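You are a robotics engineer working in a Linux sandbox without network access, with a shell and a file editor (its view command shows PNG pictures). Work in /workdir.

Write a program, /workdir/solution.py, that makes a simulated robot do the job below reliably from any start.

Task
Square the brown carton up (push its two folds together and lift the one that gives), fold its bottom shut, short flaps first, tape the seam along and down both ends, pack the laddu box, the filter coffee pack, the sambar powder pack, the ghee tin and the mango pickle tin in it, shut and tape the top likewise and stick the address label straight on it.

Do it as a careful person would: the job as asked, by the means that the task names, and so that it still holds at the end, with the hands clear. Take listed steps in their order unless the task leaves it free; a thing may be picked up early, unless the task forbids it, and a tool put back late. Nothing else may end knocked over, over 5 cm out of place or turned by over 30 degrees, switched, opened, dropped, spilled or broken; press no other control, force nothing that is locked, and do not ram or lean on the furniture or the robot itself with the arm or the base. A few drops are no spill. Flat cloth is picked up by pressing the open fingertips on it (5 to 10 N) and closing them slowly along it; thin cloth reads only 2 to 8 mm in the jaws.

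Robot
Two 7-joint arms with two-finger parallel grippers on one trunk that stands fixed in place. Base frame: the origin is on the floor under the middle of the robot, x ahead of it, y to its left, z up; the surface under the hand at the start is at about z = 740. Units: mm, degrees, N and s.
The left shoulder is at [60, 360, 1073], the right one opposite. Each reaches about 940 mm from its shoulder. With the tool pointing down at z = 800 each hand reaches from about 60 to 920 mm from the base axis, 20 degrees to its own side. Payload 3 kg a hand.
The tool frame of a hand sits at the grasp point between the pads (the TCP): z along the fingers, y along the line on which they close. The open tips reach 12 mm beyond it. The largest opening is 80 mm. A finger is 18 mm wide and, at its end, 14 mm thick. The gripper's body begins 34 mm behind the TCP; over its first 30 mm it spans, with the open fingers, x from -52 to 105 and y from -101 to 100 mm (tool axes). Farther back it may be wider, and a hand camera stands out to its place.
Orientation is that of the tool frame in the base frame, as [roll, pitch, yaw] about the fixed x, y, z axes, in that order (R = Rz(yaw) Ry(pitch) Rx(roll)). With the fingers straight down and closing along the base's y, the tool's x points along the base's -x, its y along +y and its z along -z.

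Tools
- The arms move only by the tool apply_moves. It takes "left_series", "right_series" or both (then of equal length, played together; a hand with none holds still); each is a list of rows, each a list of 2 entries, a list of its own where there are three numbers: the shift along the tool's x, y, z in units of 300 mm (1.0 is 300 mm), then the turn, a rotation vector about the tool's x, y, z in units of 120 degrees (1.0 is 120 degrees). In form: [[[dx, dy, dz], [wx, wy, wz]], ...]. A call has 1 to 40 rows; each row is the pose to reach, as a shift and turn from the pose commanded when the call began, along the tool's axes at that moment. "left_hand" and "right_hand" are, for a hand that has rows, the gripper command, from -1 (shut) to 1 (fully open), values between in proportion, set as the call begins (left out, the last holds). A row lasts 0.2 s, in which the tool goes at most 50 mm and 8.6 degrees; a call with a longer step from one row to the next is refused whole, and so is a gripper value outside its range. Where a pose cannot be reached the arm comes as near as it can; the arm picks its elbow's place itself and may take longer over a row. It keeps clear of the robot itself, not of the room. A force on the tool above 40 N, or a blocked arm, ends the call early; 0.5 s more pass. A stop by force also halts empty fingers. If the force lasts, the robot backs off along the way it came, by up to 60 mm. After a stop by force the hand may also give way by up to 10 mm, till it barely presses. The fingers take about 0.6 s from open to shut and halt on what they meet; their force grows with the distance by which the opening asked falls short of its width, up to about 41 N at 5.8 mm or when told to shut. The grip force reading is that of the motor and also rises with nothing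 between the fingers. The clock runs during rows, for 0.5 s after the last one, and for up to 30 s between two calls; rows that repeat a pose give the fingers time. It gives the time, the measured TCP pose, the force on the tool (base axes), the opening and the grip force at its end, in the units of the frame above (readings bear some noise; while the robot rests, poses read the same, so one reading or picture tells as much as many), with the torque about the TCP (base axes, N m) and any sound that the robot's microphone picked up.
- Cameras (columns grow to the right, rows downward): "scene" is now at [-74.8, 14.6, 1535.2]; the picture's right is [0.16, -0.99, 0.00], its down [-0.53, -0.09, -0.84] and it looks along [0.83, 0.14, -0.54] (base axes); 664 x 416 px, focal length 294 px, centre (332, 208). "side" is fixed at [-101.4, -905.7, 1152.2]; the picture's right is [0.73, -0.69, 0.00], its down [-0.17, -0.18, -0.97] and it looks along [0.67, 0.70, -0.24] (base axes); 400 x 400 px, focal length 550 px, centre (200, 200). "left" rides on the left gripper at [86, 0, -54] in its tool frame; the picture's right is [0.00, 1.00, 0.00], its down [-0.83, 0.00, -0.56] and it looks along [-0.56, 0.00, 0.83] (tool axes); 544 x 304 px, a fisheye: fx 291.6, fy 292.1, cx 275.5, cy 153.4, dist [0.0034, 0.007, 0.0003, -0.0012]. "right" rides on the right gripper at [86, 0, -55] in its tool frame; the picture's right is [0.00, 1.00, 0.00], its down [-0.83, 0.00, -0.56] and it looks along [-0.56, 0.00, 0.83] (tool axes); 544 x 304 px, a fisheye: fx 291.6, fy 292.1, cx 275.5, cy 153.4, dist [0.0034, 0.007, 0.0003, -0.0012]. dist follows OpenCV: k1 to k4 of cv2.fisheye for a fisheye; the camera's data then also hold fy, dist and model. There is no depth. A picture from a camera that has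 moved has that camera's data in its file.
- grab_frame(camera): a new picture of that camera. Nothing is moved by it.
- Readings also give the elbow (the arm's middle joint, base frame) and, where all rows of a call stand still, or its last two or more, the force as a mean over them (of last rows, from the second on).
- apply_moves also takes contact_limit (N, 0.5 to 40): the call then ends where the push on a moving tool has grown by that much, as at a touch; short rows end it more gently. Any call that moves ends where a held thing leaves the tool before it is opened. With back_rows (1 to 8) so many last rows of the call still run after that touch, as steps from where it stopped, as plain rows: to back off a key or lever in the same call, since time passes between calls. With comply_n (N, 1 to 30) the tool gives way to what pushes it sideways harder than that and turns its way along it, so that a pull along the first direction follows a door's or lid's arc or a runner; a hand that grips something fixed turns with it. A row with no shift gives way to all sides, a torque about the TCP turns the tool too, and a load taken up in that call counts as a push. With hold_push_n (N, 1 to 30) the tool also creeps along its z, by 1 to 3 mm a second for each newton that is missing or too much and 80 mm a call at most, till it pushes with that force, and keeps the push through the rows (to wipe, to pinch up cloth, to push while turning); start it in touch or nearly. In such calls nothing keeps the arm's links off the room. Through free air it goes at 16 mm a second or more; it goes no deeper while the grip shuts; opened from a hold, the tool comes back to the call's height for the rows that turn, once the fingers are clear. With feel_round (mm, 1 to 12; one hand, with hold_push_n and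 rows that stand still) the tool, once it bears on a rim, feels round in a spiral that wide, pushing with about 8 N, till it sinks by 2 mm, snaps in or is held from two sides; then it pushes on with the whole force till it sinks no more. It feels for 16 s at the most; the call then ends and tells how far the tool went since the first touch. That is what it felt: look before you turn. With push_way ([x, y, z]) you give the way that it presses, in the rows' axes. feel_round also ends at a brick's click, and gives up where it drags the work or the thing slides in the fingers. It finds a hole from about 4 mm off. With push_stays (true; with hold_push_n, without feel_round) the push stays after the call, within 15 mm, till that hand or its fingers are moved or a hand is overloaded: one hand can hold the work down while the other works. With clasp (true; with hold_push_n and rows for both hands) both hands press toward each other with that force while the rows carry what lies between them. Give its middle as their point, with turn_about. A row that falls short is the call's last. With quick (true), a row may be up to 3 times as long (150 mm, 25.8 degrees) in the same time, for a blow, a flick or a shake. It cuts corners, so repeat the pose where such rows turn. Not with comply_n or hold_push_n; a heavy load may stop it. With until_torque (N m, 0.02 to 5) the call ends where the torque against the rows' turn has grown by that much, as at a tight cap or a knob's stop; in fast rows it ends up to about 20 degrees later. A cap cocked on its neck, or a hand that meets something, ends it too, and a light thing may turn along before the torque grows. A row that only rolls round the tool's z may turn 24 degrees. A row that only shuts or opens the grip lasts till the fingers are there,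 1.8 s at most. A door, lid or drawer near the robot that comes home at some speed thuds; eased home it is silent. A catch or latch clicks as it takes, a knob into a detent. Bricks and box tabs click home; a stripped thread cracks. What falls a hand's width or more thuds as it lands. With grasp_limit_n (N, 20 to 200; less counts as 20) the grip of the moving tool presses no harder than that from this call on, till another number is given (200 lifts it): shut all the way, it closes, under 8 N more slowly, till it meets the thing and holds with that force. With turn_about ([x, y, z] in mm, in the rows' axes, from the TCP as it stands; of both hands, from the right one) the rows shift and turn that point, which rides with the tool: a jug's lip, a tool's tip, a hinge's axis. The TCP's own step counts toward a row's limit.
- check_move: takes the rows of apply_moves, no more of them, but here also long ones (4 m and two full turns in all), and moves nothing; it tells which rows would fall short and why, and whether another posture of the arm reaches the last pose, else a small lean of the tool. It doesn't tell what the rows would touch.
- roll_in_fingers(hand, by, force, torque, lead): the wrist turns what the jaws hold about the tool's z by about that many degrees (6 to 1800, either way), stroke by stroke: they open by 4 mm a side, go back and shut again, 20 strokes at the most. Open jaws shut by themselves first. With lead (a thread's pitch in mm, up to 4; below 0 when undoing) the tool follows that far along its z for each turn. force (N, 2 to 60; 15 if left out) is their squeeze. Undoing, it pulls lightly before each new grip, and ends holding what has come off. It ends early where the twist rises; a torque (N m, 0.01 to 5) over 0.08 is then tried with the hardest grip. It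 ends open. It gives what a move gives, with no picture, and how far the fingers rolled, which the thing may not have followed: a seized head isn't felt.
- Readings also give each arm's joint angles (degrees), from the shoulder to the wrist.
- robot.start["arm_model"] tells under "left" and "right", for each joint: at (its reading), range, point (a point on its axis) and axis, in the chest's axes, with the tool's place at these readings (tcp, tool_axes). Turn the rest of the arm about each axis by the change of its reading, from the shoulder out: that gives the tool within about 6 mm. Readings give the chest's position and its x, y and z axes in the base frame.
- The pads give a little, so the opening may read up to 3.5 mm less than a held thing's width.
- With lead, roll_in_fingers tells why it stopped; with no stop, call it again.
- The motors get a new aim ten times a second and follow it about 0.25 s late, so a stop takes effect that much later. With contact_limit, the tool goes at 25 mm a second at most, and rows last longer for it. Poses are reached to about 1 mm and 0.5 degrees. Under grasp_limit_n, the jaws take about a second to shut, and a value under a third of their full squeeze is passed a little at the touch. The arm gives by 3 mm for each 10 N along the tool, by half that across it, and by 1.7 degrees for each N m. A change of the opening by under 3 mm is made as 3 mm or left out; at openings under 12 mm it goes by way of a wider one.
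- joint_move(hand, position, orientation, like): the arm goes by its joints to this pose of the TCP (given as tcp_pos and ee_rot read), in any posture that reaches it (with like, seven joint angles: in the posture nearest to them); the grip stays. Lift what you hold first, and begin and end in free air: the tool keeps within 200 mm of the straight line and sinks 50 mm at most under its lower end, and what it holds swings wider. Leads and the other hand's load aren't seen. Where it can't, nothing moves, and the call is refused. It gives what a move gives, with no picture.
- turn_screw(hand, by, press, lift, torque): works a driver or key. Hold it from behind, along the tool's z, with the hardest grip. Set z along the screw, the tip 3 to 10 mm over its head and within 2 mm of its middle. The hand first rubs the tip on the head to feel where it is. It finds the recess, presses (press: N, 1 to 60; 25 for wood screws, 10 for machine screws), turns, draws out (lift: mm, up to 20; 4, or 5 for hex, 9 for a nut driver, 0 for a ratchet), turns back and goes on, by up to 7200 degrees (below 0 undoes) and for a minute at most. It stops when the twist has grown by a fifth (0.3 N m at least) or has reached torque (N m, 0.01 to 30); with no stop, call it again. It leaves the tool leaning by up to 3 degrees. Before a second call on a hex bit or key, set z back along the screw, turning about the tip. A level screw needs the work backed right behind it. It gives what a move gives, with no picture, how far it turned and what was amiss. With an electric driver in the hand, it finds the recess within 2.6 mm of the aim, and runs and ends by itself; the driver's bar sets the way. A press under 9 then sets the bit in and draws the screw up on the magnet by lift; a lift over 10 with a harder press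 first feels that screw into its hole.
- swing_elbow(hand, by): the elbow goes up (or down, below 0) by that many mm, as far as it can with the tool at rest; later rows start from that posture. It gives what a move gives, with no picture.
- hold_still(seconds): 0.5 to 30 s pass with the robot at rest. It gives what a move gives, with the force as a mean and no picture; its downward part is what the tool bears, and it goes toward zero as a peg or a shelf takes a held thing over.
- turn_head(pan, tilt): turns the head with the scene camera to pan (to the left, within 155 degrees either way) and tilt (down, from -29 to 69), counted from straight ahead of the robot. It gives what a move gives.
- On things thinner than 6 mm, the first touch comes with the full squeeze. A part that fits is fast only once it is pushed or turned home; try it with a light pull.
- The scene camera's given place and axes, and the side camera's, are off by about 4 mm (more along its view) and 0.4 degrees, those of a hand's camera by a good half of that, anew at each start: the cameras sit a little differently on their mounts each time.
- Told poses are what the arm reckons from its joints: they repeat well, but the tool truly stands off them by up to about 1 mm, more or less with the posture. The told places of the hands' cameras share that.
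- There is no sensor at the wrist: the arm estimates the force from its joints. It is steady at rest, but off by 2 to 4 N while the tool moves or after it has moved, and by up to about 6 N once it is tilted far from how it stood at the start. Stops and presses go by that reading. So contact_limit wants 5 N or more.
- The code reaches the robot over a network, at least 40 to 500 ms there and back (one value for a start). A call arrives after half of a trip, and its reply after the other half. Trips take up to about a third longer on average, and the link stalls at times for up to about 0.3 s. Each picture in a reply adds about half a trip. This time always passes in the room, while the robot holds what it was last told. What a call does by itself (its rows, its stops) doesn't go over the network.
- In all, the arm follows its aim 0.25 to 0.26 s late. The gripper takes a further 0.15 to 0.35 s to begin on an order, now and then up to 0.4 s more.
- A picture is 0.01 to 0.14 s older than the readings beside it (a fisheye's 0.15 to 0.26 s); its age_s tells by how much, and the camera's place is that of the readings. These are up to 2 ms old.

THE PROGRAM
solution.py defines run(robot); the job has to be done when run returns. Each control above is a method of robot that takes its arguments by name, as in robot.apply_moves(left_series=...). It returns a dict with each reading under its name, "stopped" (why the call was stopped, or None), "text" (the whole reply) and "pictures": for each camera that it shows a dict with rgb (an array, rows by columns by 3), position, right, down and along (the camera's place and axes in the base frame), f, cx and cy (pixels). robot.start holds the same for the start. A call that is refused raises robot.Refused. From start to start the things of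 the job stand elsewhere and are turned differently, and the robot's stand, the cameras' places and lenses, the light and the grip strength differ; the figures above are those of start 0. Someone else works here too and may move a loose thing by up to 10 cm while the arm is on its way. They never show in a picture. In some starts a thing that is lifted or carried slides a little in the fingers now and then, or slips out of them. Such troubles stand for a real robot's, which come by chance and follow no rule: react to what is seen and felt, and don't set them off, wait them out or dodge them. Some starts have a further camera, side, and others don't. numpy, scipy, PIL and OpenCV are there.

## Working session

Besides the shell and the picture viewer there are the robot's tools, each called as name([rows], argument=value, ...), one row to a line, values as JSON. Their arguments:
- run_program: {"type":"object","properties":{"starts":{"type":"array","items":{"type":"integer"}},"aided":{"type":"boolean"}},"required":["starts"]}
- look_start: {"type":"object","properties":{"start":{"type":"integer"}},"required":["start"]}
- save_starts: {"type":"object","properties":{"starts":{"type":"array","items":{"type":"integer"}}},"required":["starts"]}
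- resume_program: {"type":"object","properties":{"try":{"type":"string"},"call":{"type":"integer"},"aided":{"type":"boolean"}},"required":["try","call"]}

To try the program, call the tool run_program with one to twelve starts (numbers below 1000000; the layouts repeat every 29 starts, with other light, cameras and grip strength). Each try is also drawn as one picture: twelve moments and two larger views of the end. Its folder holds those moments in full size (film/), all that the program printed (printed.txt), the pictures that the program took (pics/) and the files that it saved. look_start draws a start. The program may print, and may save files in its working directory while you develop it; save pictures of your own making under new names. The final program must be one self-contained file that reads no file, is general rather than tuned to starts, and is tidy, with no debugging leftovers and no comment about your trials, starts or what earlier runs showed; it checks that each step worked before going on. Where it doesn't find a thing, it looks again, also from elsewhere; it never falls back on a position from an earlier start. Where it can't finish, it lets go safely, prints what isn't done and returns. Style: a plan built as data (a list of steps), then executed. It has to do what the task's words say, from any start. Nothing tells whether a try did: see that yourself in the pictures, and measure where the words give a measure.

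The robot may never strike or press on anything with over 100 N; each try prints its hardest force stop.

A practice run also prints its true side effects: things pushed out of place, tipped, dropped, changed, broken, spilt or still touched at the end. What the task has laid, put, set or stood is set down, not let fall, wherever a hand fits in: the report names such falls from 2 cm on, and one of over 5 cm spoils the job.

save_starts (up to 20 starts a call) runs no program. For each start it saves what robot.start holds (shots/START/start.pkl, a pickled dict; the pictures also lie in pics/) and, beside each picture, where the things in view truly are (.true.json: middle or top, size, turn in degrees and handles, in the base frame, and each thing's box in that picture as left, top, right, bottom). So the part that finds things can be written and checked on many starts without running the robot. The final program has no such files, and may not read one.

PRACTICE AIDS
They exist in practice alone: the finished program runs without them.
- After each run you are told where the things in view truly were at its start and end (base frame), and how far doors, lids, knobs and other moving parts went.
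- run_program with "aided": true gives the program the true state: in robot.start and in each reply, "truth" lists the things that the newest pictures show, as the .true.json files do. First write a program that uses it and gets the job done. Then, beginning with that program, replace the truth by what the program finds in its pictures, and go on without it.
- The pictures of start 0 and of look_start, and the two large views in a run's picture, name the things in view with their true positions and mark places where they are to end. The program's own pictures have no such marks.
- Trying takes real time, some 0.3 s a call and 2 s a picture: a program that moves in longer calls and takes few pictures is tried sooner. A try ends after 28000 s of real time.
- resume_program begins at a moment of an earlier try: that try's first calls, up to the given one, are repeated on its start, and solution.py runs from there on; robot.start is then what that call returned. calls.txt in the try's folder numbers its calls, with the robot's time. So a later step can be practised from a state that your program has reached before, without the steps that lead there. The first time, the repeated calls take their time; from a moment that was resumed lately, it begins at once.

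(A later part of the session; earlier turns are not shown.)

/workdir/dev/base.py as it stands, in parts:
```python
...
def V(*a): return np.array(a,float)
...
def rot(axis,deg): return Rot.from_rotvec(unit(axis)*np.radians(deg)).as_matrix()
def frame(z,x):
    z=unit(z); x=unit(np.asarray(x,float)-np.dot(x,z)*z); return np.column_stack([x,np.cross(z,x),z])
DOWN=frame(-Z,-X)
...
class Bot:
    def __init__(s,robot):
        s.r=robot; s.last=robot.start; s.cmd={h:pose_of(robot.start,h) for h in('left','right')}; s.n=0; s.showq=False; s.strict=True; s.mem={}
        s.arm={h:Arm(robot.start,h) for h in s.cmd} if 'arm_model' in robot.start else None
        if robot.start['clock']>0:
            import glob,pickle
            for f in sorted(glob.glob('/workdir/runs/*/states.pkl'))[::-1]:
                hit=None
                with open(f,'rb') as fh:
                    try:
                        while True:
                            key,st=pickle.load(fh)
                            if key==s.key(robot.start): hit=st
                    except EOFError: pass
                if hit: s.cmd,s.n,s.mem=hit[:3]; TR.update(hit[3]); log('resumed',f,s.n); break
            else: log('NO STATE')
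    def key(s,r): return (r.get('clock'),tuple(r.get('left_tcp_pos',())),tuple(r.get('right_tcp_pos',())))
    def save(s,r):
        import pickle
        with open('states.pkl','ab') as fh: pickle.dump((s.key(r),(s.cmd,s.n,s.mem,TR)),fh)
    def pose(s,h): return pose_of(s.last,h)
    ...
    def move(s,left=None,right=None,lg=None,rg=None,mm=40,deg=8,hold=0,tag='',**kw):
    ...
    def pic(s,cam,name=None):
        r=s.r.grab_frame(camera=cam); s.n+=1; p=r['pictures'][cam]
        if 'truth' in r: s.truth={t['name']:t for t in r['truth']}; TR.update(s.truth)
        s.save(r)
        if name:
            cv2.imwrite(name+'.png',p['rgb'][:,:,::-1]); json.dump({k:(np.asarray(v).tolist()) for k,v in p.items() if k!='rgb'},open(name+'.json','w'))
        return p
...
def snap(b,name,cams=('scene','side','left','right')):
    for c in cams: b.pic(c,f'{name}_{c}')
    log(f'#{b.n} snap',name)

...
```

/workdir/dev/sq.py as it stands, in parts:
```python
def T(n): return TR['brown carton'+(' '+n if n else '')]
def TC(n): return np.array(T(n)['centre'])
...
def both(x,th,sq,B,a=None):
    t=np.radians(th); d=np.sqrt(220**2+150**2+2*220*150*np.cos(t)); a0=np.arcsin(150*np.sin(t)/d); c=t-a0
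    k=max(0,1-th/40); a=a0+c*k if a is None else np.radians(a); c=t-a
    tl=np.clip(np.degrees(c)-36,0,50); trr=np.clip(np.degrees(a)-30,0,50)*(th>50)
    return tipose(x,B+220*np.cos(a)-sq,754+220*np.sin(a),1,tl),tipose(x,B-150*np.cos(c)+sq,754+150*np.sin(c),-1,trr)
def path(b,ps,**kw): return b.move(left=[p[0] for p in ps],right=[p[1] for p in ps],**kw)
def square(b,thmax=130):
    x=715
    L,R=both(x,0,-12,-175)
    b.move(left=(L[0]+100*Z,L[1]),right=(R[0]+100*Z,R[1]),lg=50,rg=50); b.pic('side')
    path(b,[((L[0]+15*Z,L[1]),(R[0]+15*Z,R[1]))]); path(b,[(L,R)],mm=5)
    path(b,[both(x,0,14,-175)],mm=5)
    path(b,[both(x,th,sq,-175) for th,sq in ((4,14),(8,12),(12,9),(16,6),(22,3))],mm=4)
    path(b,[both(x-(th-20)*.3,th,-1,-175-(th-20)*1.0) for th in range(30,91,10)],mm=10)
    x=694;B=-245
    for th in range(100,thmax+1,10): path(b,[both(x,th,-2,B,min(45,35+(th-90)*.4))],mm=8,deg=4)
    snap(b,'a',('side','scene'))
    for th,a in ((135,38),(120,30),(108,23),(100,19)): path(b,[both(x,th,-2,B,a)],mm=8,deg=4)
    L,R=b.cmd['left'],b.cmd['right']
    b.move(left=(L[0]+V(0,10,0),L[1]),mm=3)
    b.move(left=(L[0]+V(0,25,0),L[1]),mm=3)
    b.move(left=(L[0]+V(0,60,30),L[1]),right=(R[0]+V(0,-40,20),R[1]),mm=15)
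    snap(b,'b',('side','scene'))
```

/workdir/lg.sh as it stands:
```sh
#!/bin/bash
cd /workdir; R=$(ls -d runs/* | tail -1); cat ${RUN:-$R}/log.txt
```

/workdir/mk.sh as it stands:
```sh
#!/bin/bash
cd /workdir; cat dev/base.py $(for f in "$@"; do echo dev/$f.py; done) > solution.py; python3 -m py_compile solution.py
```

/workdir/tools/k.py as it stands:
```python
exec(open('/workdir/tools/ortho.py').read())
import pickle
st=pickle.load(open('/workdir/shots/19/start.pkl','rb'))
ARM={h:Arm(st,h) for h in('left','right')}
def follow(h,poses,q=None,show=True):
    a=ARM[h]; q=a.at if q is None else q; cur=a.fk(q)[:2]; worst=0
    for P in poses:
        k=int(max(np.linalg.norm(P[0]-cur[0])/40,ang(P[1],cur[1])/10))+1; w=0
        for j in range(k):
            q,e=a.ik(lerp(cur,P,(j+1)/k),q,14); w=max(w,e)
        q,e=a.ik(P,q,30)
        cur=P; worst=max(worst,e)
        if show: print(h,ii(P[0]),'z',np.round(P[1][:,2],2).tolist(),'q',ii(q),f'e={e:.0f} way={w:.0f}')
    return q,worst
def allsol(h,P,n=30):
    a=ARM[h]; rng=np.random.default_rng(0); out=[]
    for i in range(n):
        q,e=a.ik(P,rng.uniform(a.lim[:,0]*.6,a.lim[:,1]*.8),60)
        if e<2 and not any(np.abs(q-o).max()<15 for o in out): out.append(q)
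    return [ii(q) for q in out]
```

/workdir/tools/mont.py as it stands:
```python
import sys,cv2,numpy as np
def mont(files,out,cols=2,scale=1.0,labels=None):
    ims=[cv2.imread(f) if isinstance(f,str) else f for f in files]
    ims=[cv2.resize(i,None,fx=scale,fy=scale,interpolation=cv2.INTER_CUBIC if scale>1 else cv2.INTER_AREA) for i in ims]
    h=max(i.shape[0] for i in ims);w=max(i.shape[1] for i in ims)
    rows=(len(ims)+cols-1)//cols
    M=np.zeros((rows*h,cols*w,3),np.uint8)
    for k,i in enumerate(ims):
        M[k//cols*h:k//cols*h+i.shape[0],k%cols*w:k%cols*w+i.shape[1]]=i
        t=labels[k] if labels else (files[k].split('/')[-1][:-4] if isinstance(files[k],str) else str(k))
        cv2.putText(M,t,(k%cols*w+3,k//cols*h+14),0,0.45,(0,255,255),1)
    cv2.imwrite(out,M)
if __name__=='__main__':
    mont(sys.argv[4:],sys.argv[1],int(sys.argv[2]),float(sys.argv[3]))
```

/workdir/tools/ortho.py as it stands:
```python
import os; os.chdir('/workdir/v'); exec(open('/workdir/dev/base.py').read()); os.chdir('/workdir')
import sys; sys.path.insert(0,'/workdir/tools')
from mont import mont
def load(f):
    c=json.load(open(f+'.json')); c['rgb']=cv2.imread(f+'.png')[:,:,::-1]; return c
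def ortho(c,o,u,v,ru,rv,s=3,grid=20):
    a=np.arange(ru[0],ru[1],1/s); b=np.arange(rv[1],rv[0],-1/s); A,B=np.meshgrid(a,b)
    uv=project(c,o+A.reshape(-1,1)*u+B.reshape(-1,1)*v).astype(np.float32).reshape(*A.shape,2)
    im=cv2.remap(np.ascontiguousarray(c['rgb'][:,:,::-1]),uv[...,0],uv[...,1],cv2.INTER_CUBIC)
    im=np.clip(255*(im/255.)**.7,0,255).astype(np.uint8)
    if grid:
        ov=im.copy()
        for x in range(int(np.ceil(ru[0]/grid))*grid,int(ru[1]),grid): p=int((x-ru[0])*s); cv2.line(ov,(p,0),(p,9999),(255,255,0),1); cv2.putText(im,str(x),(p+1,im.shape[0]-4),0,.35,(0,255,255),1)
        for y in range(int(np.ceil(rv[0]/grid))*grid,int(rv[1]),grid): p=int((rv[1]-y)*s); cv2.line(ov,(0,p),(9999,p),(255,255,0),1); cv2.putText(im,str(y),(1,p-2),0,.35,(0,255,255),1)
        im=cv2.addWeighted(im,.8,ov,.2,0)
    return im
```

resume_program(try="runs/013_start19", call=14, aided=true)

```text
start 19: the program ran to its end; ended at 67 s after 11 calls; force stops 0; side effects: none; picture: runs/014_start19/film.png
truly, at the start (base frame, mm): brown carton middle [715.0, -65.0, 742.0], turned -90.0 degrees; laddu box middle [630.0, 240.0, 757.0], turned 2.0 degrees; brown carton inside top [670.0, -65.0, 818.0], turned -90.0 degrees; filter coffee pack middle [630.0, 130.0, 758.0], turned 2.0 degrees; sambar powder pack middle [775.0, 240.0, 755.0], turned 2.0 degrees; ghee tin middle [755.0, 135.0, 760.0], turned -90.0 degrees; mango pickle tin middle [850.0, 135.0, 760.0], turned -90.0 degrees; address label middle [920.0, -310.0, 815.0], turned -90.0 degrees; brown carton back bottom flap middle [626.0, -215.0, 751.0], turned to 0.0 degrees (shut 90.0, open 0.0); brown carton right bottom flap middle [630.0, -250.0, 744.0], turned to -0.0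 degrees (shut 90.0, open 0.0); brown carton back wall middle [715.0, -215.0, 751.0], turned to 178.0 degrees (shut 90.0, open 0.0); brown carton right wall middle [715.0, -251.0, 744.0], turned to 2.0 degrees (shut 90.0, open 0.0); brown carton back top flap middle [804.0, -215.0, 751.0], turned to 0.0 degrees (shut 90.0, open 0.0); brown carton front bottom flap middle [626.0, -65.0, 742.0], turned to 0.0 degrees (shut 90.0, open 0.0); brown carton left bottom flap middle [630.0, -30.0, 748.0], turned to 0.0 degrees (shut 90.0, open 0.0); red tape gun middle [744.0, -496.0, 769.0], turned 10.0 degrees
truly, at the end (base frame, mm): brown carton middle [692.0, -155.0, 742.0], turned -89.0 degrees; laddu box middle [630.0, 240.0, 757.0], turned 2.0 degrees; brown carton inside top [647.0, -156.0, 818.0], turned -89.0 degrees; filter coffee pack middle [630.0, 130.0, 758.0], turned 2.0 degrees; sambar powder pack middle [775.0, 240.0, 755.0], turned 2.0 degrees; ghee tin middle [755.0, 135.0, 760.0], turned -90.0 degrees; mango pickle tin middle [850.0, 135.0, 760.0], turned -90.0 degrees; address label middle [920.0, -310.0, 815.0], turned -90.0 degrees; brown carton left wall middle [689.0, -43.0, 819.0], turned to 90.0 degrees (shut 90.0, open 0.0); brown carton left top flap middle [774.0, -41.0, 819.0], turned to 0.0 degrees (shut 90.0, open 0.0); brown carton right wall middle [695.0, -267.0, 819.0], turned to 90.0 degrees (shut 90.0, open 0.0); brown carton left bottom flap middle [604.0, -45.0, 819.0], turned to 0.0 degrees (shut 90.0, open 0.0); brown carton right bottom flap middle [610.0, -269.0, 819.0], turned to -0.0 degrees (shut 90.0, open 0.0); brown carton right top flap middle [780.0, -265.0, 819.0], turned to -0.0 degrees (shut 90.0, open 0.0); brown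 carton back wall middle [692.0, -155.0, 895.0], turned to 90.0 degrees (shut 90.0, open 0.0); brown carton back bottom flap middle [603.0, -157.0, 895.0], turned to 0.0 degrees (shut 90.0, open 0.0)
truly, parts that move: brown carton back bottom flap turns from 90 (shut) to 0 (open) degrees: 0 at the start, 0 to 0 on the way, 0 at the end; brown carton right bottom flap turns from 90 (shut) to 0 (open) degrees: -0 at the start, -0 to -0 on the way, -0 at the end; brown carton back wall turns from 90 (shut) to 0 (open) degrees: 178 at the start, 45 to 178 on the way, 90 at the end; brown carton right wall turns from 90 (shut) to 0 (open) degrees: 2 at the start, 2 to 135 on the way, 90 at the end; brown carton back top flap turns from 90 (shut) to 0 (open) degrees: 0 at the start, 0 to 0 on the way, 0 at the end; brown carton front bottom flap turns from 90 (shut) to 0 (open) degrees: 0 at the start, 0 to 0 on the way, 0 at the end; brown carton left bottom flap turns from 90 (shut) to 0 (open) degrees: 0 at the start, 0 to 0 on the way, 0 at the end; brown carton left wall turns from 90 (shut) to 0 (open) degrees: 2 at the start, 2 to 135 on the way, 90 at the end
```

```bash
cd /workdir; ./lg.sh
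```

```text
NO STATE
#1  L[700,-69,904] F[-2,24,2] | C[700, -158, 822] y-90 t47 lw=135 
#2  L[699,-69,904] F[-2,24,1] | C[700, -158, 822] y-90 t47 lw=135 
#3  L[696,-59,879] e[2,5,-3]/0 F[2,30,-3] R[695,-242,904] e[1,-4,2]/0 F[-2,-32,4] | C[696, -160, 810] y-90 t38 lw=135 
#4  L[689,-59,855] e[-5,-13,-2]/1 R[693,-245,904] e[-1,11,0]/1 | C[691, -170, 798] y-89 t31 lw=133 
#5  L[688,-47,830] e[-6,-13,-3]/0 R[693,-257,905] e[-1,12,1]/1 F[-2,-1,4] | C[692, -164, 785] y-89 t23 lw=121 
#6  L[688,-41,818] e[-6,-13,-2]/1 R[693,-267,906] e[-1,13,4]/1 F[0,-1,6] | C[692, -162, 778] y-89 t19 lw=113 
#7  L[688,-31,818] e[-6,-13,-1]/0 | C[692, -159, 767] y-89 t14 lw=107 
#8  L[688,-17,817] e[-6,-13,-2]/0 | C[692, -155, 742] y-89 t0 lw=94 
#9  L[689,19,848] e[-5,-13,-1]/0 R[693,-308,921] e[-1,12,-2]/1 | C[692, -155, 742] y-89 t0 lw=90 
#10  L[689,19,848] e[-5,-13,-2]/0 | C[692, -155, 742] y-89 t0 lw=90 
#11  L[689,19,848] e[-5,-13,-2]/0 | C[692, -155, 742] y-89 t0 lw=90 
```

```bash
cd /workdir; python3 - <<'EOF'
import re
s=open('dev/base.py').read()
s=s.replace("if key==s.key(robot.start): hit=st","if key[0] is not None and abs(key[0]-robot.start['clock'])<.45 and np.allclose(key[1]+key[2],s.key(robot.start)[1]+s.key(robot.start)[2],atol=.6): hit=hit if hit and best<abs(key[0]-robot.start['clock']) else st; best=min(best,abs(key[0]-robot.start['clock']))")
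s=s.replace("                hit=None\n","                hit=None; best=9\n")
s=s.replace("pickle.dump((s.key(r),","pickle.dump(((r.get('clock',s.last['clock']),)+s.key(s.last)[1:],")
open('dev/base.py','w').write(s)
EOF
cat > /tmp/t.py <<'EOF'
exec(open('/workdir/tools/k.py').read())
def cl(side,c,tilt,roll,gap=124):
    R=rot(Y,roll)@rot(X,side*tilt)@frame(-side*Y,-Z)
    return c+side*gap*Y,R
for h,side in(('left',1),('right',-1)):
    print(ARM[h].lim.astype(int).tolist())
    c=V(690,-140,850)
    q,_=follow(h,[(c+side*150*Y+100*Z,frame(-Z,side*Y)),cl(side,c,40,0),cl(side,c+80*Z,0,0)])
    follow(h,[cl(side,c+80*Z,0,r) for r in (45,90,135,180)]+[cl(side,c-40*Z,0,180)],q)
    follow(h,[cl(side,c+80*Z,0,-r) for r in (45,90,135,180)]+[cl(side,c-40*Z,0,180)],q)
EOF
python3 /tmp/t.py
```

```text
[[-164, 164], [-99, 99], [-164, 164], [6, 174], [-164, 164], [-33, 179], [-209, 119]]
left [690,10,950] z [-0.0, -0.0, -1.0] q [24,38,6,82,-4,61,-59] e=0 way=0
left [690,-16,850] z [0.0, -0.77, -0.64] q [12,46,16,92,62,40,-117] e=0 way=0
left [690,-16,930] z [0.0, -1.0, 0.0] q [6,47,13,93,96,73,-141] e=0 way=0
left [690,-16,930] z [0.0, -1.0, 0.0] q [7,47,12,93,96,74,-96] e=0 way=0
left [690,-16,930] z [0.0, -1.0, 0.0] q [7,47,12,93,96,74,-51] e=0 way=0
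left [690,-16,930] z [0.0, -1.0, 0.0] q [7,47,12,93,96,74,-6] e=0 way=0
left [690,-16,930] z [0.0, -1.0, 0.0] q [7,47,12,93,96,73,39] e=0 way=0
left [690,-16,810] z [0.0, -1.0, 0.0] q [6,63,14,83,93,73,33] e=0 way=0
left [690,-16,930] z [0.0, -1.0, 0.0] q [7,47,12,93,96,74,-186] e=0 way=0
left [690,-16,930] z [0.0, -1.0, 0.0] q [15,46,2,93,101,78,-209] e=64 way=64
left [690,-16,930] z [0.0, -1.0, 0.0] q [74,93,-78,103,164,116,-209] e=179 way=159
left [690,-16,930] z [0.0, -1.0, 0.0] q [86,99,-81,114,164,106,-209] e=327 way=326
left [690,-16,810] z [0.0, -1.0, 0.0] q [84,99,-73,106,164,102,-209] e=324 way=326
[[-164, 164], [-99, 99], [-164, 164], [6, 174], [-164, 164], [-33, 179], [-209, 119]]
right [690,-290,950] z [-0.0, -0.0, -1.0] q [4,22,2,107,-1,51,-83] e=0 way=0
right [690,-264,850] z [0.0, 0.77, -0.64] q [-8,38,6,103,57,59,-132] e=0 way=0
right [690,-264,930] z [0.0, 1.0, 0.0] q [-17,44,7,97,78,94,-141] e=0 way=0
right [690,-264,930] z [0.0, 1.0, 0.0] q [-16,44,6,97,78,94,-96] e=0 way=0
right [690,-264,930] z [0.0, 1.0, 0.0] q [-16,44,6,97,79,94,-51] e=0 way=0
right [690,-264,930] z [0.0, 1.0, 0.0] q [-16,44,6,97,79,94,-6] e=0 way=0
right [690,-264,930] z [0.0, 1.0, 0.0] q [-15,44,6,97,79,94,39] e=0 way=0
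right [690,-264,810] z [0.0, 1.0, 0.0] q [-17,60,8,87,76,92,33] e=0 way=0
right [690,-264,930] z [0.0, 1.0, 0.0] q [-16,44,7,97,78,94,-186] e=0 way=0
right [690,-264,930] z [0.0, 1.0, 0.0] q [-30,47,24,97,69,85,-209] e=59 way=59
right [690,-264,930] z [0.0, 1.0, 0.0] q [-71,99,86,104,-22,56,-209] e=84 way=87
right [690,-264,930] z [0.0, 1.0, 0.0] q [-76,99,90,111,-44,49,-209] e=208 way=208
right [690,-264,810] z [0.0, 1.0, 0.0] q [-80,99,82,107,-45,46,-209] e=308 way=308
```

```bash
cd /workdir; python3 - <<'EOF'
s=open('dev/sq.py').read()
i=s.index("    for th in range(100,thmax+1,10)")
s=s[:i]+'''    path(b,[both(x,th,-2,B,min(45,35+(th-90)*.4)) for th in (100,110,120,130,135)],mm=8,deg=4,hold=0)
    b.move(left=b.cmd['left'],hold=39)
    path(b,[both(x,th,-2,B,a) for th,a in ((135,38),(120,30),(108,23),(100,19))],mm=8,deg=4)
    L,R=b.cmd['left'],b.cmd['right']
    b.move(left=(L[0]+V(0,25,0),L[1]),mm=3)
    b.move(left=(L[0]+V(0,60,30),L[1]),right=(R[0]+V(0,-40,20),R[1]),mm=15)
def cl(c,tilt,roll,sq,yaw=0,off=V(0,0,0)):
    out=[]; t=np.radians(tilt); Q=rot(Z,yaw)
    for side in (1,-1):
        R=Q@rot(X,side*tilt)@rot(Y,roll)@frame(-side*Y,-Z)
        out.append((c+Q@(side*(114+12*np.cos(t)+9*np.sin(t)-sq)*Y+rot(Y,roll)@off),R))
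    return out
def stand(b):
    c=(TC('left wall')+TC('right wall'))/2; yaw=T('')['yaw']+90; off=V(-12,0,16)
    path(b,[cl(c,45,0,-20,yaw,off)],lg=30,rg=30,mm=20)
    path(b,[cl(c,45,0,3,yaw,off)],mm=4)
    c2=V(700,-130,910)
    path(b,[cl(c+20*Z,45,0,3,yaw,off),cl(c2,20,0,3,0,off)],mm=15,deg=5)
    path(b,[cl(c2,0,0,3,0,off)],mm=15,deg=5)
    path(b,[cl(c2,0,r,3,0,off) for r in (30,60,90)],mm=15)
    snap(b,'a',('side','scene'))
    c3=V(700,-130,740+125.5)
    path(b,[cl(c3+8*Z,0,90,3,0,off)],mm=15)
    path(b,[cl(c3,0,90,3,0,off)],mm=2)
    path(b,[cl(c3,0,90,-20,0,off)],mm=5)
    snap(b,'b',('side','scene'))
    path(b,[cl(c3+180*Z,30,90,-70,0,off)])
    b.move(left=(V(650,150,1080),DOWN),right=(V(650,-400,1080),DOWN))
    snap(b,'c',('side','scene'))
'''
open('dev/sq.py','w').write(s)
EOF
cat > dev/e6.py <<'EOF'
def run(robot):
    b=Bot(robot); square(b); b.pic('scene'); stand(b)
EOF
./mk.sh sq e6
```

```text
(no output)
```

run_program(starts=[19], aided=true)

```text
start 19: the program ran to its end; ended at 57 s after 29 calls; force stops 3, the hardest at 56 N; side effects: none; picture: runs/015_start19/film.png
truly, at the start (base frame, mm): brown carton middle [715.0, -65.0, 742.0], turned -90.0 degrees; laddu box middle [630.0, 240.0, 757.0], turned 2.0 degrees; brown carton inside top [670.0, -65.0, 818.0], turned -90.0 degrees; filter coffee pack middle [630.0, 130.0, 758.0], turned 2.0 degrees; sambar powder pack middle [775.0, 240.0, 755.0], turned 2.0 degrees; ghee tin middle [755.0, 135.0, 760.0], turned -90.0 degrees; mango pickle tin middle [850.0, 135.0, 760.0], turned -90.0 degrees; address label middle [920.0, -310.0, 815.0], turned -90.0 degrees; brown carton back bottom flap middle [626.0, -215.0, 751.0], turned to 0.0 degrees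 (shut 90.0, open 0.0); brown carton right bottom flap middle [630.0, -250.0, 744.0], turned to -0.0 degrees (shut 90.0, open 0.0); brown carton back wall middle [715.0, -215.0, 751.0], turned to 178.0 degrees (shut 90.0, open 0.0); brown carton right wall middle [715.0, -251.0, 744.0], turned to 2.0 degrees (shut 90.0, open 0.0); brown carton back top flap middle [804.0, -215.0, 751.0], turned to 0.0 degrees (shut 90.0, open 0.0); brown carton front bottom flap middle [626.0, -65.0, 742.0], turned to 0.0 degrees (shut 90.0, open 0.0); brown carton left bottom flap middle [630.0, -30.0, 748.0], turned to 0.0 degrees (shut 90.0, open 0.0); red tape gun middle [744.0, -496.0, 769.0], turned 10.0 degrees
truly, at the end (base frame, mm): brown carton middle [693.0, -104.0, 742.0], turned -89.0 degrees; laddu box middle [630.0, 240.0, 757.0], turned 2.0 degrees; brown carton inside top [648.0, -104.0, 818.0], turned -89.0 degrees; filter coffee pack middle [630.0, 130.0, 758.0], turned 2.0 degrees; sambar powder pack middle [775.0, 240.0, 755.0], turned 2.0 degrees; ghee tin middle [789.0, 177.0, 760.0], turned -94.0 degrees; mango pickle tin middle [850.0, 135.0, 760.0], turned -90.0 degrees; address label middle [920.0, -310.0, 815.0], turned -90.0 degrees; brown carton right bottom flap middle [609.0, -244.0, 813.0], turned to -0.0 degrees (shut 90.0, open 0.0); brown carton back bottom flap middle [604.0, -160.0, 885.0], turned to 0.1 degrees (shut 90.0, open 0.0); brown carton right wall middle [694.0, -243.0, 813.0], turned to 68.3 degrees (shut 90.0, open 0.0); brown carton back wall middle [693.0, -159.0, 885.0], turned to 111.7 degrees (shut 90.0, open 0.0); brown carton left wall middle [692.0, -19.0, 814.0], turned to 68.3 degrees (shut 90.0, open 0.0); brown carton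 left bottom flap middle [607.0, -20.0, 814.0], turned to 0.0 degrees (shut 90.0, open 0.0); brown carton right top flap middle [779.0, -242.0, 813.0], turned to -0.0 degrees (shut 90.0, open 0.0); brown carton back top flap middle [782.0, -158.0, 885.0], turned to 0.1 degrees (shut 90.0, open 0.0)
truly, parts that move: brown carton back bottom flap turns from 90 (shut) to 0 (open) degrees: 0 at the start, 0 to 0.1 on the way, 0.1 at the end; brown carton right bottom flap turns from 90 (shut) to 0 (open) degrees: -0 at the start, -0 to -0 on the way, -0 at the end; brown carton back wall turns from 90 (shut) to 0 (open) degrees: 178 at the start, 45 to 178 on the way, 111.7 at the end; brown carton right wall turns from 90 (shut) to 0 (open) degrees: 2 at the start, 2 to 135 on the way, 68.3 at the end; brown carton back top flap turns from 90 (shut) to 0 (open) degrees: 0 at the start, 0 to 0.1 on the way, 0.1 at the end; brown carton front bottom flap turns from 90 (shut) to 0 (open) degrees: 0 at the start, 0 to 0 on the way, 0 at the end; brown carton left bottom flap turns from 90 (shut) to 0 (open) degrees: 0 at the start, 0 to 0 on the way, 0 at the end; brown carton left wall turns from 90 (shut) to 0 (open) degrees: 2 at the start, 2 to 135 on the way, 68.3 at the end
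```

```bash
cd /workdir; ./lg.sh | tail -n +7; F=$(ls -d runs/* | tail -1); python3 tools/mont.py v/a.png 3 1 $F/?_side.png
```

```text
#8  L[696,-76,903] e[2,6,0]/0 F[-2,10,0] R[695,-261,902] e[1,-5,1]/0 F[-1,-11,0] | C[695, -166, 821] y-90 t47 lw=135 
#9  L[696,-76,903] e[2,6,0]/0 F[-2,10,0] | C[695, -166, 821] y-90 t47 lw=135 
#10  L[694,-27,820] R[694,-279,904] e[0,0,2]/0 F[1,-2,4] | C[694, -145, 779] y-90 t20 lw=103 
#11  L[694,-3,819] | C[694, -138, 742] y-90 t0 lw=82 
#12  L[694,32,849] R[694,-319,922] | C[694, -138, 742] y-90 t0 lw=82 
#14  L[682,1,834] w30.0 R[682,-297,834] w30.0 | C[694, -138, 742] y-90 t0 lw=82 
#15  L[683,-20,834] e[1,3,0]/0 F[-2,3,-2] R[682,-276,834] e[0,-2,0]/0 F[-2,-3,-1] | C[694, -136, 743] y-90 t0 lw=82 
#16  L[688,-4,926] R[688,-255,926] F[-2,4,0] | C[693, -111, 742] y-90 t0 lw=79 
#17  L[689,-6,927] R[688,-253,926] F[-4,3,-2] | C[693, -111, 742] y-90 t0 lw=79 
#18  L[716,-6,922] R[716,-253,923] F[-6,3,1] | C[692, -111, 742] y-90 t0 lw=79 
#20 snap a
#21  L[716,-6,905] e[0,1,19]/0 R[718,-257,921] e[2,-4,35]/1 F[-6,4,4] | C[692, -111, 742] y-90 t0 lw=78 stopped in row 3 (right hand): the force on the tool passed its limit at 56
#22  L[716,-6,892] e[0,0,14]/0 R[719,-256,919] e[3,-3,41]/1 F[-5,1,10] | C[692, -111, 742] y-90 t0 lw=78 stopped in row 12 (right hand): the force on the tool passed its limit at 4
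#23  L[716,5,885] e[0,-11,7]/0 R[720,-272,910] e[4,4,32]/1 F[-4,1,2] | C[693, -104, 742] y-89 t0 lw=68 stopped in row 7 (right hand): the force on the tool passed its limit at 45
#25 snap b
#26  L[715,69,1058] R[715,-329,1056] e[-1,0,-2]/1 F[-2,4,-2] | C[693, -104, 742] y-89 t0 lw=68 
#27  L[651,150,1080] R[648,-400,1077] e[-2,0,-3]/1 | C[693, -104, 742] y-89 t0 lw=68 
#29 snap c
```

View /workdir/v/a.png

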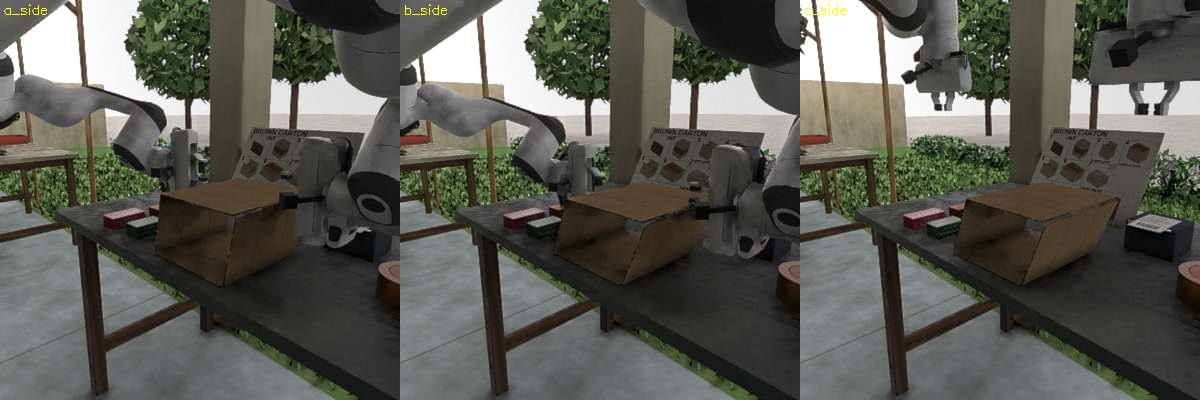

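```bash
cd /workdir; python3 - <<'EOF'
import pickle
with open('runs/015_start19/states.pkl','rb') as f:
    try:
        while True:
            k,st=pickle.load(f); g=st[3].get('ghee tin'); print(st[1],g and g['centre'],end='; ')
    except EOFError: pass
EOF
F=runs/015_start19; python3 tools/mont.py v/a.png 2 1.3 $F/b_scene.png $F/b_side.png
```

```text
1 [755.0, 135.0, 760.0]; 2 [755.0, 135.0, 760.0]; 3 [789.0, 177.0, 760.0]; 4 [789.0, 177.0, 760.0]; 5 [789.0, 177.0, 760.0]; 6 [789.0, 177.0, 760.0]; 7 [789.0, 177.0, 760.0]; 8 [789.0, 177.0, 760.0]; 9 [789.0, 177.0, 760.0]; 10 [789.0, 177.0, 760.0]; 11 [789.0, 177.0, 760.0]; 12 [789.0, 177.0, 760.0]; 13 [789.0, 177.0, 760.0]; 14 [789.0, 177.0, 760.0]; 15 [789.0, 177.0, 760.0]; 16 [789.0, 177.0, 760.0]; 17 [789.0, 177.0, 760.0]; 18 [789.0, 177.0, 760.0]; 19 [789.0, 177.0, 760.0]; 20 [789.0, 177.0, 760.0]; 21 [789.0, 177.0, 760.0]; 22 [789.0, 177.0, 760.0]; 23 [789.0, 177.0, 760.0]; 24 [789.0, 177.0, 760.0]; 25 [789.0, 177.0, 760.0]; 26 [789.0, 177.0, 760.0]; 27 [789.0, 177.0, 760.0]; 28 [789.0, 177.0, 760.0]; 29 [789.0, 177.0, 760.0]; 
```

View /workdir/v/a.png

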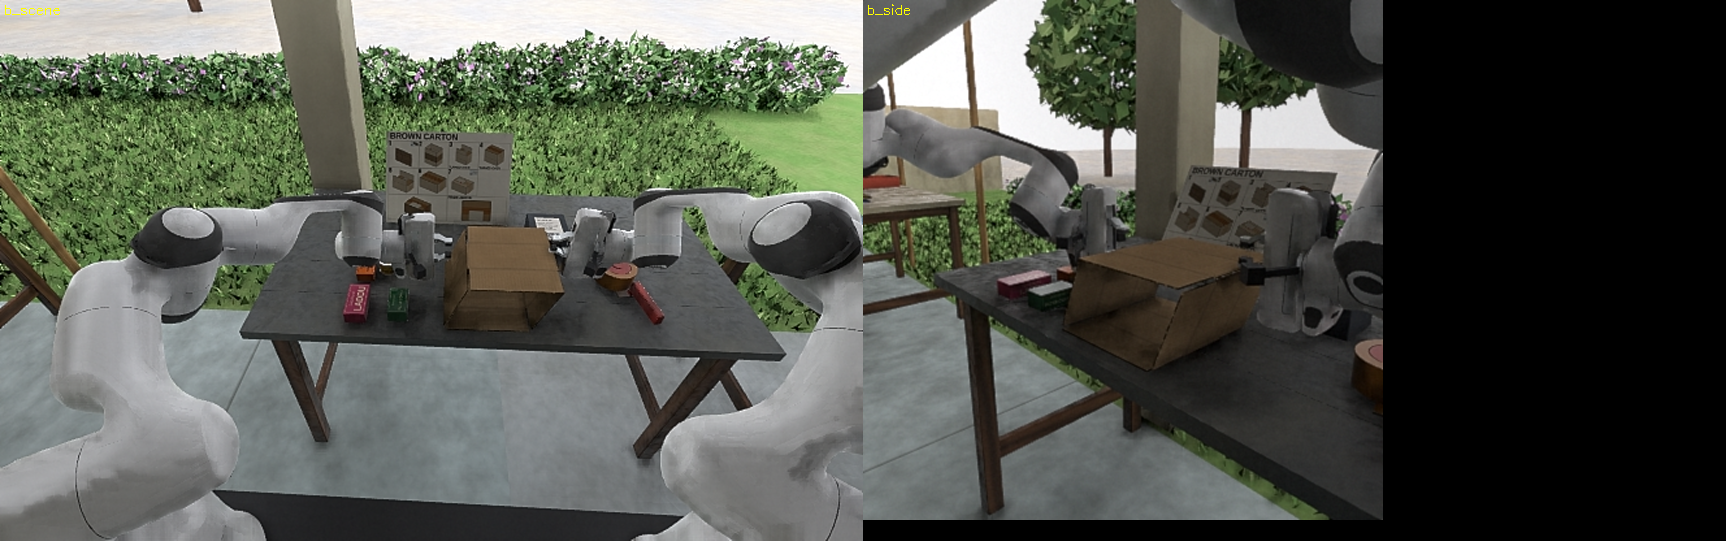

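```bash
cd /workdir; sed -i "s/b.move(left=b.cmd\['left'\],hold=39)/b.move(left=b.cmd['left'],hold=99)/; s/,3,yaw,off)/,8,yaw,off)/g; s/,3,0,off)/,7,0,off)/g" dev/sq.py; ./mk.sh sq e6
```

```text
(no output)
```

run_program(starts=[19], aided=true)

```text
start 19: the program ran to its end; ended at 72 s after 31 calls; force stops 1, the hardest at 60 N; side effects: none; picture: runs/016_start19/film.png
truly, at the start (base frame, mm): brown carton middle [715.0, -65.0, 742.0], turned -90.0 degrees; laddu box middle [630.0, 240.0, 757.0], turned 2.0 degrees; brown carton inside top [670.0, -65.0, 818.0], turned -90.0 degrees; filter coffee pack middle [630.0, 130.0, 758.0], turned 2.0 degrees; sambar powder pack middle [775.0, 240.0, 755.0], turned 2.0 degrees; ghee tin middle [755.0, 135.0, 760.0], turned -90.0 degrees; mango pickle tin middle [850.0, 135.0, 760.0], turned -90.0 degrees; address label middle [920.0, -310.0, 815.0], turned -90.0 degrees; brown carton back bottom flap middle [626.0, -215.0, 751.0], turned to 0.0 degrees (shut 90.0, open 0.0); brown carton right bottom flap middle [630.0, -250.0, 744.0], turned to -0.0 degrees (shut 90.0, open 0.0); brown carton back wall middle [715.0, -215.0, 751.0], turned to 178.0 degrees (shut 90.0, open 0.0); brown carton right wall middle [715.0, -251.0, 744.0], turned to 2.0 degrees (shut 90.0, open 0.0); brown carton back top flap middle [804.0, -215.0, 751.0], turned to 0.0 degrees (shut 90.0, open 0.0); brown carton front bottom flap middle [626.0, -65.0, 742.0], turned to 0.0 degrees (shut 90.0, open 0.0); brown carton left bottom flap middle [630.0, -30.0, 748.0], turned to 0.0 degrees (shut 90.0, open 0.0); red tape gun middle [744.0, -496.0, 769.0], turned 10.0 degrees
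truly, at the end (base frame, mm): brown carton middle [689.0, -40.0, 742.0], turned -89.0 degrees; laddu box middle [630.0, 240.0, 757.0], turned 2.0 degrees; brown carton inside top [644.0, -41.0, 818.0], turned -89.0 degrees; filter coffee pack middle [630.0, 130.0, 758.0], turned 2.0 degrees; sambar powder pack middle [775.0, 240.0, 755.0], turned 2.0 degrees; ghee tin middle [755.0, 135.0, 760.0], turned -90.0 degrees; mango pickle tin middle [850.0, 135.0, 760.0], turned -90.0 degrees; address label middle [920.0, -310.0, 815.0], turned -90.0 degrees; brown carton left wall middle [687.0, 34.0, 810.0], turned to 59.8 degrees (shut 90.0, open 0.0); brown carton left bottom flap middle [602.0, 32.0, 810.0], turned to -0.0 degrees (shut 90.0, open 0.0); brown carton left top flap middle [772.0, 36.0, 810.0], turned to -0.0 degrees (shut 90.0, open 0.0); brown carton back wall middle [691.0, -115.0, 875.0], turned to 120.2 degrees (shut 90.0, open 0.0); brown carton back bottom flap middle [602.0, -117.0, 875.0], turned to 0.1 degrees (shut 90.0, open 0.0); red tape gun middle [744.0, -496.0, 769.0], turned 10.0 degrees; brown carton right bottom flap middle [608.0, -191.0, 807.0], turned to -0.0 degrees (shut 90.0, open 0.0); brown carton right wall middle [692.0, -189.0, 808.0], turned to 59.8 degrees (shut 90.0, open 0.0)
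truly, parts that move: brown carton back bottom flap turns from 90 (shut) to 0 (open) degrees: 0 at the start, 0 to 0.1 on the way, 0.1 at the end; brown carton right bottom flap turns from 90 (shut) to 0 (open) degrees: -0 at the start, -0 to -0 on the way, -0 at the end; brown carton back wall turns from 90 (shut) to 0 (open) degrees: 178 at the start, 45 to 178 on the way, 120.2 at the end; brown carton right wall turns from 90 (shut) to 0 (open) degrees: 2 at the start, 2 to 135 on the way, 59.8 at the end; brown carton back top flap turns from 90 (shut) to 0 (open) degrees: 0 at the start, 0 to 0.1 on the way, 0.1 at the end; brown carton front bottom flap turns from 90 (shut) to 0 (open) degrees: 0 at the start, 0 to 0 on the way, 0 at the end; brown carton left bottom flap turns from 90 (shut) to 0 (open) degrees: 0 at the start, 0 to 0 on the way, -0 at the end; brown carton left wall turns from 90 (shut) to 0 (open) degrees: 2 at the start, 2 to 135 on the way, 59.8 at the end
```

```bash
cd /workdir; ./lg.sh | tail -n +9; F=$(ls -d runs/* | tail -1); python3 tools/mont.py v/a.png 3 1 $F/?_side.png
```

```text
#10  L[696,-76,903] e[2,6,0]/0 F[-2,10,0] | C[695, -166, 821] y-90 t47 lw=135 
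#11  L[696,-76,903] e[2,6,0]/0 F[-1,10,0] | C[695, -166, 821] y-90 t47 lw=135 
#12  L[695,-28,819] R[694,-279,905] e[0,1,2]/0 F[1,-2,5] | C[694, -146, 779] y-90 t20 lw=103 
#13  L[694,-3,819] | C[694, -139, 742] y-90 t0 lw=83 
#14  L[694,32,849] R[694,-319,922] | C[694, -139, 742] y-90 t0 lw=82 
#16  L[683,0,834] w30.0 R[683,-298,833] F[-4,0,-1] w30.0 | C[694, -139, 742] y-90 t0 lw=82 
#17  L[685,-22,834] e[2,6,0]/0 F[0,11,2] R[684,-275,835] e[1,-6,1]/0 F[-2,-8,0] | C[695, -137, 751] y-90 t5 lw=77 
#18  L[688,-8,926] F[-2,-2,-2] R[688,-251,926] F[-3,4,-1] | C[692, -98, 742] y-89 t0 lw=76 
#19  L[688,-11,927] R[688,-248,927] F[-4,4,-1] | C[692, -98, 742] y-89 t0 lw=76 
#20  L[716,-11,922] F[-2,-2,2] R[717,-249,922] F[-3,4,0] | C[692, -98, 742] y-89 t0 lw=76 
#22 snap a
#23  L[718,-13,914] e[2,-2,28]/2 F[2,-3,2] R[718,-254,916] e[2,-5,31]/1 F[-2,4,2] | C[693, -86, 742] y-88 t0 lw=70 stopped in row 3 (right hand): the force on the tool passed its limit at 60
#24  L[717,-10,881] e[1,1,3]/2 F[0,0,10] R[716,-255,876] e[0,-6,-2]/1 F[-4,-4,2] | C[689, -41, 742] y-88 t0 lw=43 
#25  L[715,16,877] R[715,-276,875] e[-1,0,-2]/0 F[-4,5,-4] | C[689, -40, 742] y-89 t0 lw=55 
#27 snap b
#28  L[716,67,1058] e[0,-2,0]/1 R[714,-330,1056] e[-2,-1,-1]/1 F[-3,1,0] | C[689, -40, 742] y-89 t0 lw=60 
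#29  L[651,148,1081] e[1,-2,1]/1 R[648,-400,1078] e[-2,0,-2]/0 | C[689, -40, 742] y-89 t0 lw=60 
#31 snap c
```

View /workdir/v/a.png

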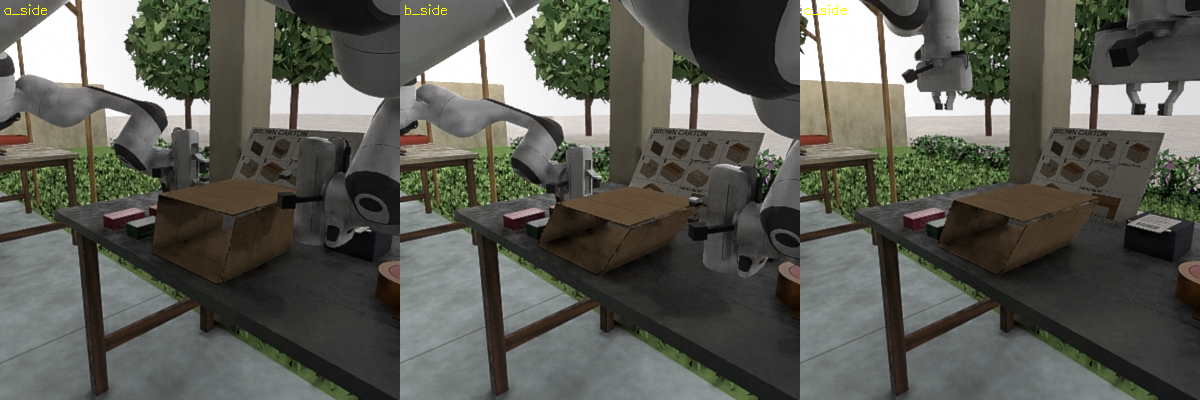

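```bash
cd /workdir; python3 - <<'EOF'
s=open('dev/sq.py').read()
i=s.index("    b.move(left=b.cmd['left'],hold=99)")
s=s[:i]+'''    path(b,[both(x,th,-2,B,a) for th,a in ((135,38),(125,30),(116,22),(112,17))],mm=8,deg=4)
    L,R=b.cmd['left'],b.cmd['right']
    b.move(left=(L[0]+V(0,15,0),L[1]),mm=3)
    b.move(left=(L[0]+V(0,30,0),L[1]),mm=3)
    b.move(left=(L[0]+V(0,60,30),L[1]),right=(R[0]+V(0,-40,20),R[1]),mm=10)
def cl(c,tilt,roll,sq,yaw=0,off=V(0,0,0)):
    out=[]; t=np.radians(tilt); Q=rot(Z,yaw)
    for side in (1,-1):
        R=Q@rot(X,side*tilt)@rot(Y,roll)@frame(-side*Y,-Z)
        out.append((c+Q@(side*(114+12*np.cos(t)+9*np.sin(t)-sq)*Y+rot(Y,roll)@off),R))
    return out
def stand(b):
    c=(TC('left wall')+TC('right wall'))/2; c[2]=819; yaw=T('')['yaw']+90; off=V(-38,0,0)
    path(b,[cl(c+110*Z,30,45,-45,yaw,off),cl(c+60*Z,0,90,-30,yaw,off),cl(c,0,90,-25,yaw,off)],lg=30,rg=30,mm=25)
    path(b,[cl(c,0,90,5,yaw,off)],mm=4)
    c2=V(700,-130,900)
    path(b,[cl(c+20*Z,0,90,5,yaw,off),cl(c2,0,90,5,0,off)],mm=15,deg=5)
    assert TC('')[2]>780
    path(b,[cl(c2,0,r,5,0,off) for r in (120,150,180)],mm=15)
    snap(b,'a',('side','scene'))
    c3=V(700,-130,740+125.5)
    path(b,[cl(c3+8*Z,0,180,5,0,off)],mm=15)
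    path(b,[cl(c3,0,180,5,0,off)],mm=2)
    path(b,[cl(c3,0,180,-20,0,off)],mm=5)
    snap(b,'b',('side','scene'))
    path(b,[cl(c3+40*Z,0,180,-70,0,off),cl(c3+200*Z,20,135,-100,0,off)])
    b.move(left=(V(650,150,1080),DOWN),right=(V(650,-400,1080),DOWN))
    snap(b,'c',('side','scene'))
'''
open('dev/sq.py','w').write(s)
EOF
./mk.sh sq e6
```

```text
(no output)
```

run_program(starts=[19], aided=true)

```text
start 19: the program ran to its end; ended at 51 s after 28 calls; force stops 1, the hardest at 40 N; side effects: none; picture: runs/017_start19/film.png
truly, at the start (base frame, mm): brown carton middle [715.0, -65.0, 742.0], turned -90.0 degrees; laddu box middle [630.0, 240.0, 757.0], turned 2.0 degrees; brown carton inside top [670.0, -65.0, 818.0], turned -90.0 degrees; filter coffee pack middle [630.0, 130.0, 758.0], turned 2.0 degrees; sambar powder pack middle [775.0, 240.0, 755.0], turned 2.0 degrees; ghee tin middle [755.0, 135.0, 760.0], turned -90.0 degrees; mango pickle tin middle [850.0, 135.0, 760.0], turned -90.0 degrees; address label middle [920.0, -310.0, 815.0], turned -90.0 degrees; brown carton back bottom flap middle [626.0, -215.0, 751.0], turned to 0.0 degrees (shut 90.0, open 0.0); brown carton right bottom flap middle [630.0, -250.0, 744.0], turned to -0.0 degrees (shut 90.0, open 0.0); brown carton back wall middle [715.0, -215.0, 751.0], turned to 178.0 degrees (shut 90.0, open 0.0); brown carton right wall middle [715.0, -251.0, 744.0], turned to 2.0 degrees (shut 90.0, open 0.0); brown carton back top flap middle [804.0, -215.0, 751.0], turned to 0.0 degrees (shut 90.0, open 0.0); brown carton front bottom flap middle [626.0, -65.0, 742.0], turned to 0.0 degrees (shut 90.0, open 0.0); brown carton left bottom flap middle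 [630.0, -30.0, 748.0], turned to 0.0 degrees (shut 90.0, open 0.0); red tape gun middle [744.0, -496.0, 769.0], turned 10.0 degrees
truly, at the end (base frame, mm): brown carton middle [621.0, -130.0, 866.0], turned -90.0 degrees; laddu box middle [630.0, 240.0, 757.0], turned 2.0 degrees; brown carton inside top [698.0, -130.0, 911.0], turned -90.0 degrees; filter coffee pack middle [630.0, 130.0, 758.0], turned 2.0 degrees; sambar powder pack middle [775.0, 240.0, 755.0], turned 2.0 degrees; ghee tin middle [755.0, 135.0, 760.0], turned -90.0 degrees; mango pickle tin middle [850.0, 135.0, 760.0], turned -90.0 degrees; address label middle [920.0, -310.0, 815.0], turned -90.0 degrees; brown carton right bottom flap middle [697.0, -242.0, 951.0], turned to -0.0 degrees (shut 90.0, open 0.0); brown carton left bottom flap middle [699.0, -18.0, 951.0], turned to -0.0 degrees (shut 90.0, open 0.0); brown carton right wall middle [697.0, -242.0, 866.0], turned to 90.3 degrees (shut 90.0, open 0.0); brown carton left wall middle [699.0, -18.0, 866.0], turned to 90.3 degrees (shut 90.0, open 0.0); brown carton front bottom flap middle [621.0, -130.0, 955.0], turned to 0.0 degrees (shut 90.0, open 0.0); brown carton back bottom flap middle [774.0, -130.0, 955.0], turned to 0.1 degrees (shut 90.0, open 0.0); brown carton right top flap middle [697.0, -242.0, 782.0], turned to -0.0 degrees (shut 90.0, open 0.0); red tape gun middle [744.0, -496.0, 769.0], turned 10.0 degrees
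truly, parts that move: brown carton back bottom flap turns from 90 (shut) to 0 (open) degrees: 0 at the start, 0 to 0.1 on the way, 0.1 at the end; brown carton right bottom flap turns from 90 (shut) to 0 (open) degrees: -0 at the start, -0 to -0 on the way, -0 at the end; brown carton back wall turns from 90 (shut) to 0 (open) degrees: 178 at the start, 45 to 178 on the way, 89.7 at the end; brown carton right wall turns from 90 (shut) to 0 (open) degrees: 2 at the start, 2 to 135 on the way, 90.3 at the end; brown carton back top flap turns from 90 (shut) to 0 (open) degrees: 0 at the start, -0.1 to 0.1 on the way, -0.1 at the end; brown carton front bottom flap turns from 90 (shut) to 0 (open) degrees: 0 at the start, 0 to 0 on the way, 0 at the end; brown carton left bottom flap turns from 90 (shut) to 0 (open) degrees: 0 at the start, 0 to 0 on the way, -0 at the end; brown carton left wall turns from 90 (shut) to 0 (open) degrees: 2 at the start, 2 to 135 on the way, 90.3 at the end
```

```bash
cd /workdir; ./lg.sh | tail -n +7; F=$(ls -d runs/* | tail -1); python3 tools/mont.py v/a.png 3 1 $F/?_side.png
```

```text
#8  L[696,-76,903] e[2,6,0]/0 F[-2,10,0] R[695,-261,903] e[1,-5,1]/1 F[0,-12,0] | C[696, -166, 821] y-90 t47 lw=135 
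#9  L[694,-26,811] R[694,-243,905] F[-2,-1,3] | C[694, -145, 776] y-90 t18 lw=115 
#10  L[694,-12,811] | C[695, -154, 742] y-90 t0 lw=101 
#11  L[694,4,811] | C[695, -154, 742] y-90 t0 lw=102 
#12  L[694,34,841] R[694,-282,923] | C[695, -154, 742] y-90 t0 lw=81 
#14  L[694,-14,862] e[0,0,5]/0 w30.0 R[694,-316,861] e[0,0,4]/0 F[-2,5,-2] w30.0 | C[695, -154, 742] y-90 t0 lw=81 stopped in row 20 (left hand): the force on the tool passed its limit at 40
#15  L[697,-38,858] e[3,6,2]/0 F[0,10,5] R[695,-290,860] e[1,-4,2]/0 F[-3,-4,3] | C[696, -160, 742] y-90 t0 lw=88 
#16  L[702,-4,937] e[2,5,-1]/0 F[-1,7,-2] R[701,-256,938] e[1,-4,0]/0 F[-3,-3,-2] | C[701, -130, 820] y-90 t0 lw=90 
#17  L[739,-4,900] e[1,5,0]/0 F[-2,7,0] R[738,-256,900] e[0,-5,0]/0 F[-4,-3,-3] | C[621, -130, 899] y-91 t89 lw=90 
#19 snap a
#20  L[739,-4,873] e[1,5,0]/0 F[1,6,0] R[738,-256,874] e[0,-5,1]/0 F[-2,-3,-2] | C[621, -130, 873] y-90 t89 lw=90 
#21  L[740,-4,866] e[2,5,1]/0 F[0,5,3] R[738,-256,866] e[0,-5,1]/0 F[-4,-3,0] | C[621, -130, 866] y-91 t90 lw=90 
#22  L[738,16,866] F[-3,-3,1] R[738,-276,866] F[-4,4,-1] | C[621, -130, 866] y-90 t90 lw=90 
#24 snap b
#25  L[728,100,1091] e[1,1,-1]/0 R[727,-358,1093] F[-3,4,-2] | C[621, -130, 866] y-90 t90 lw=90 
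#26  L[650,152,1079] R[650,-400,1081] | C[621, -130, 866] y-90 t90 lw=90 
#28 snap c
```

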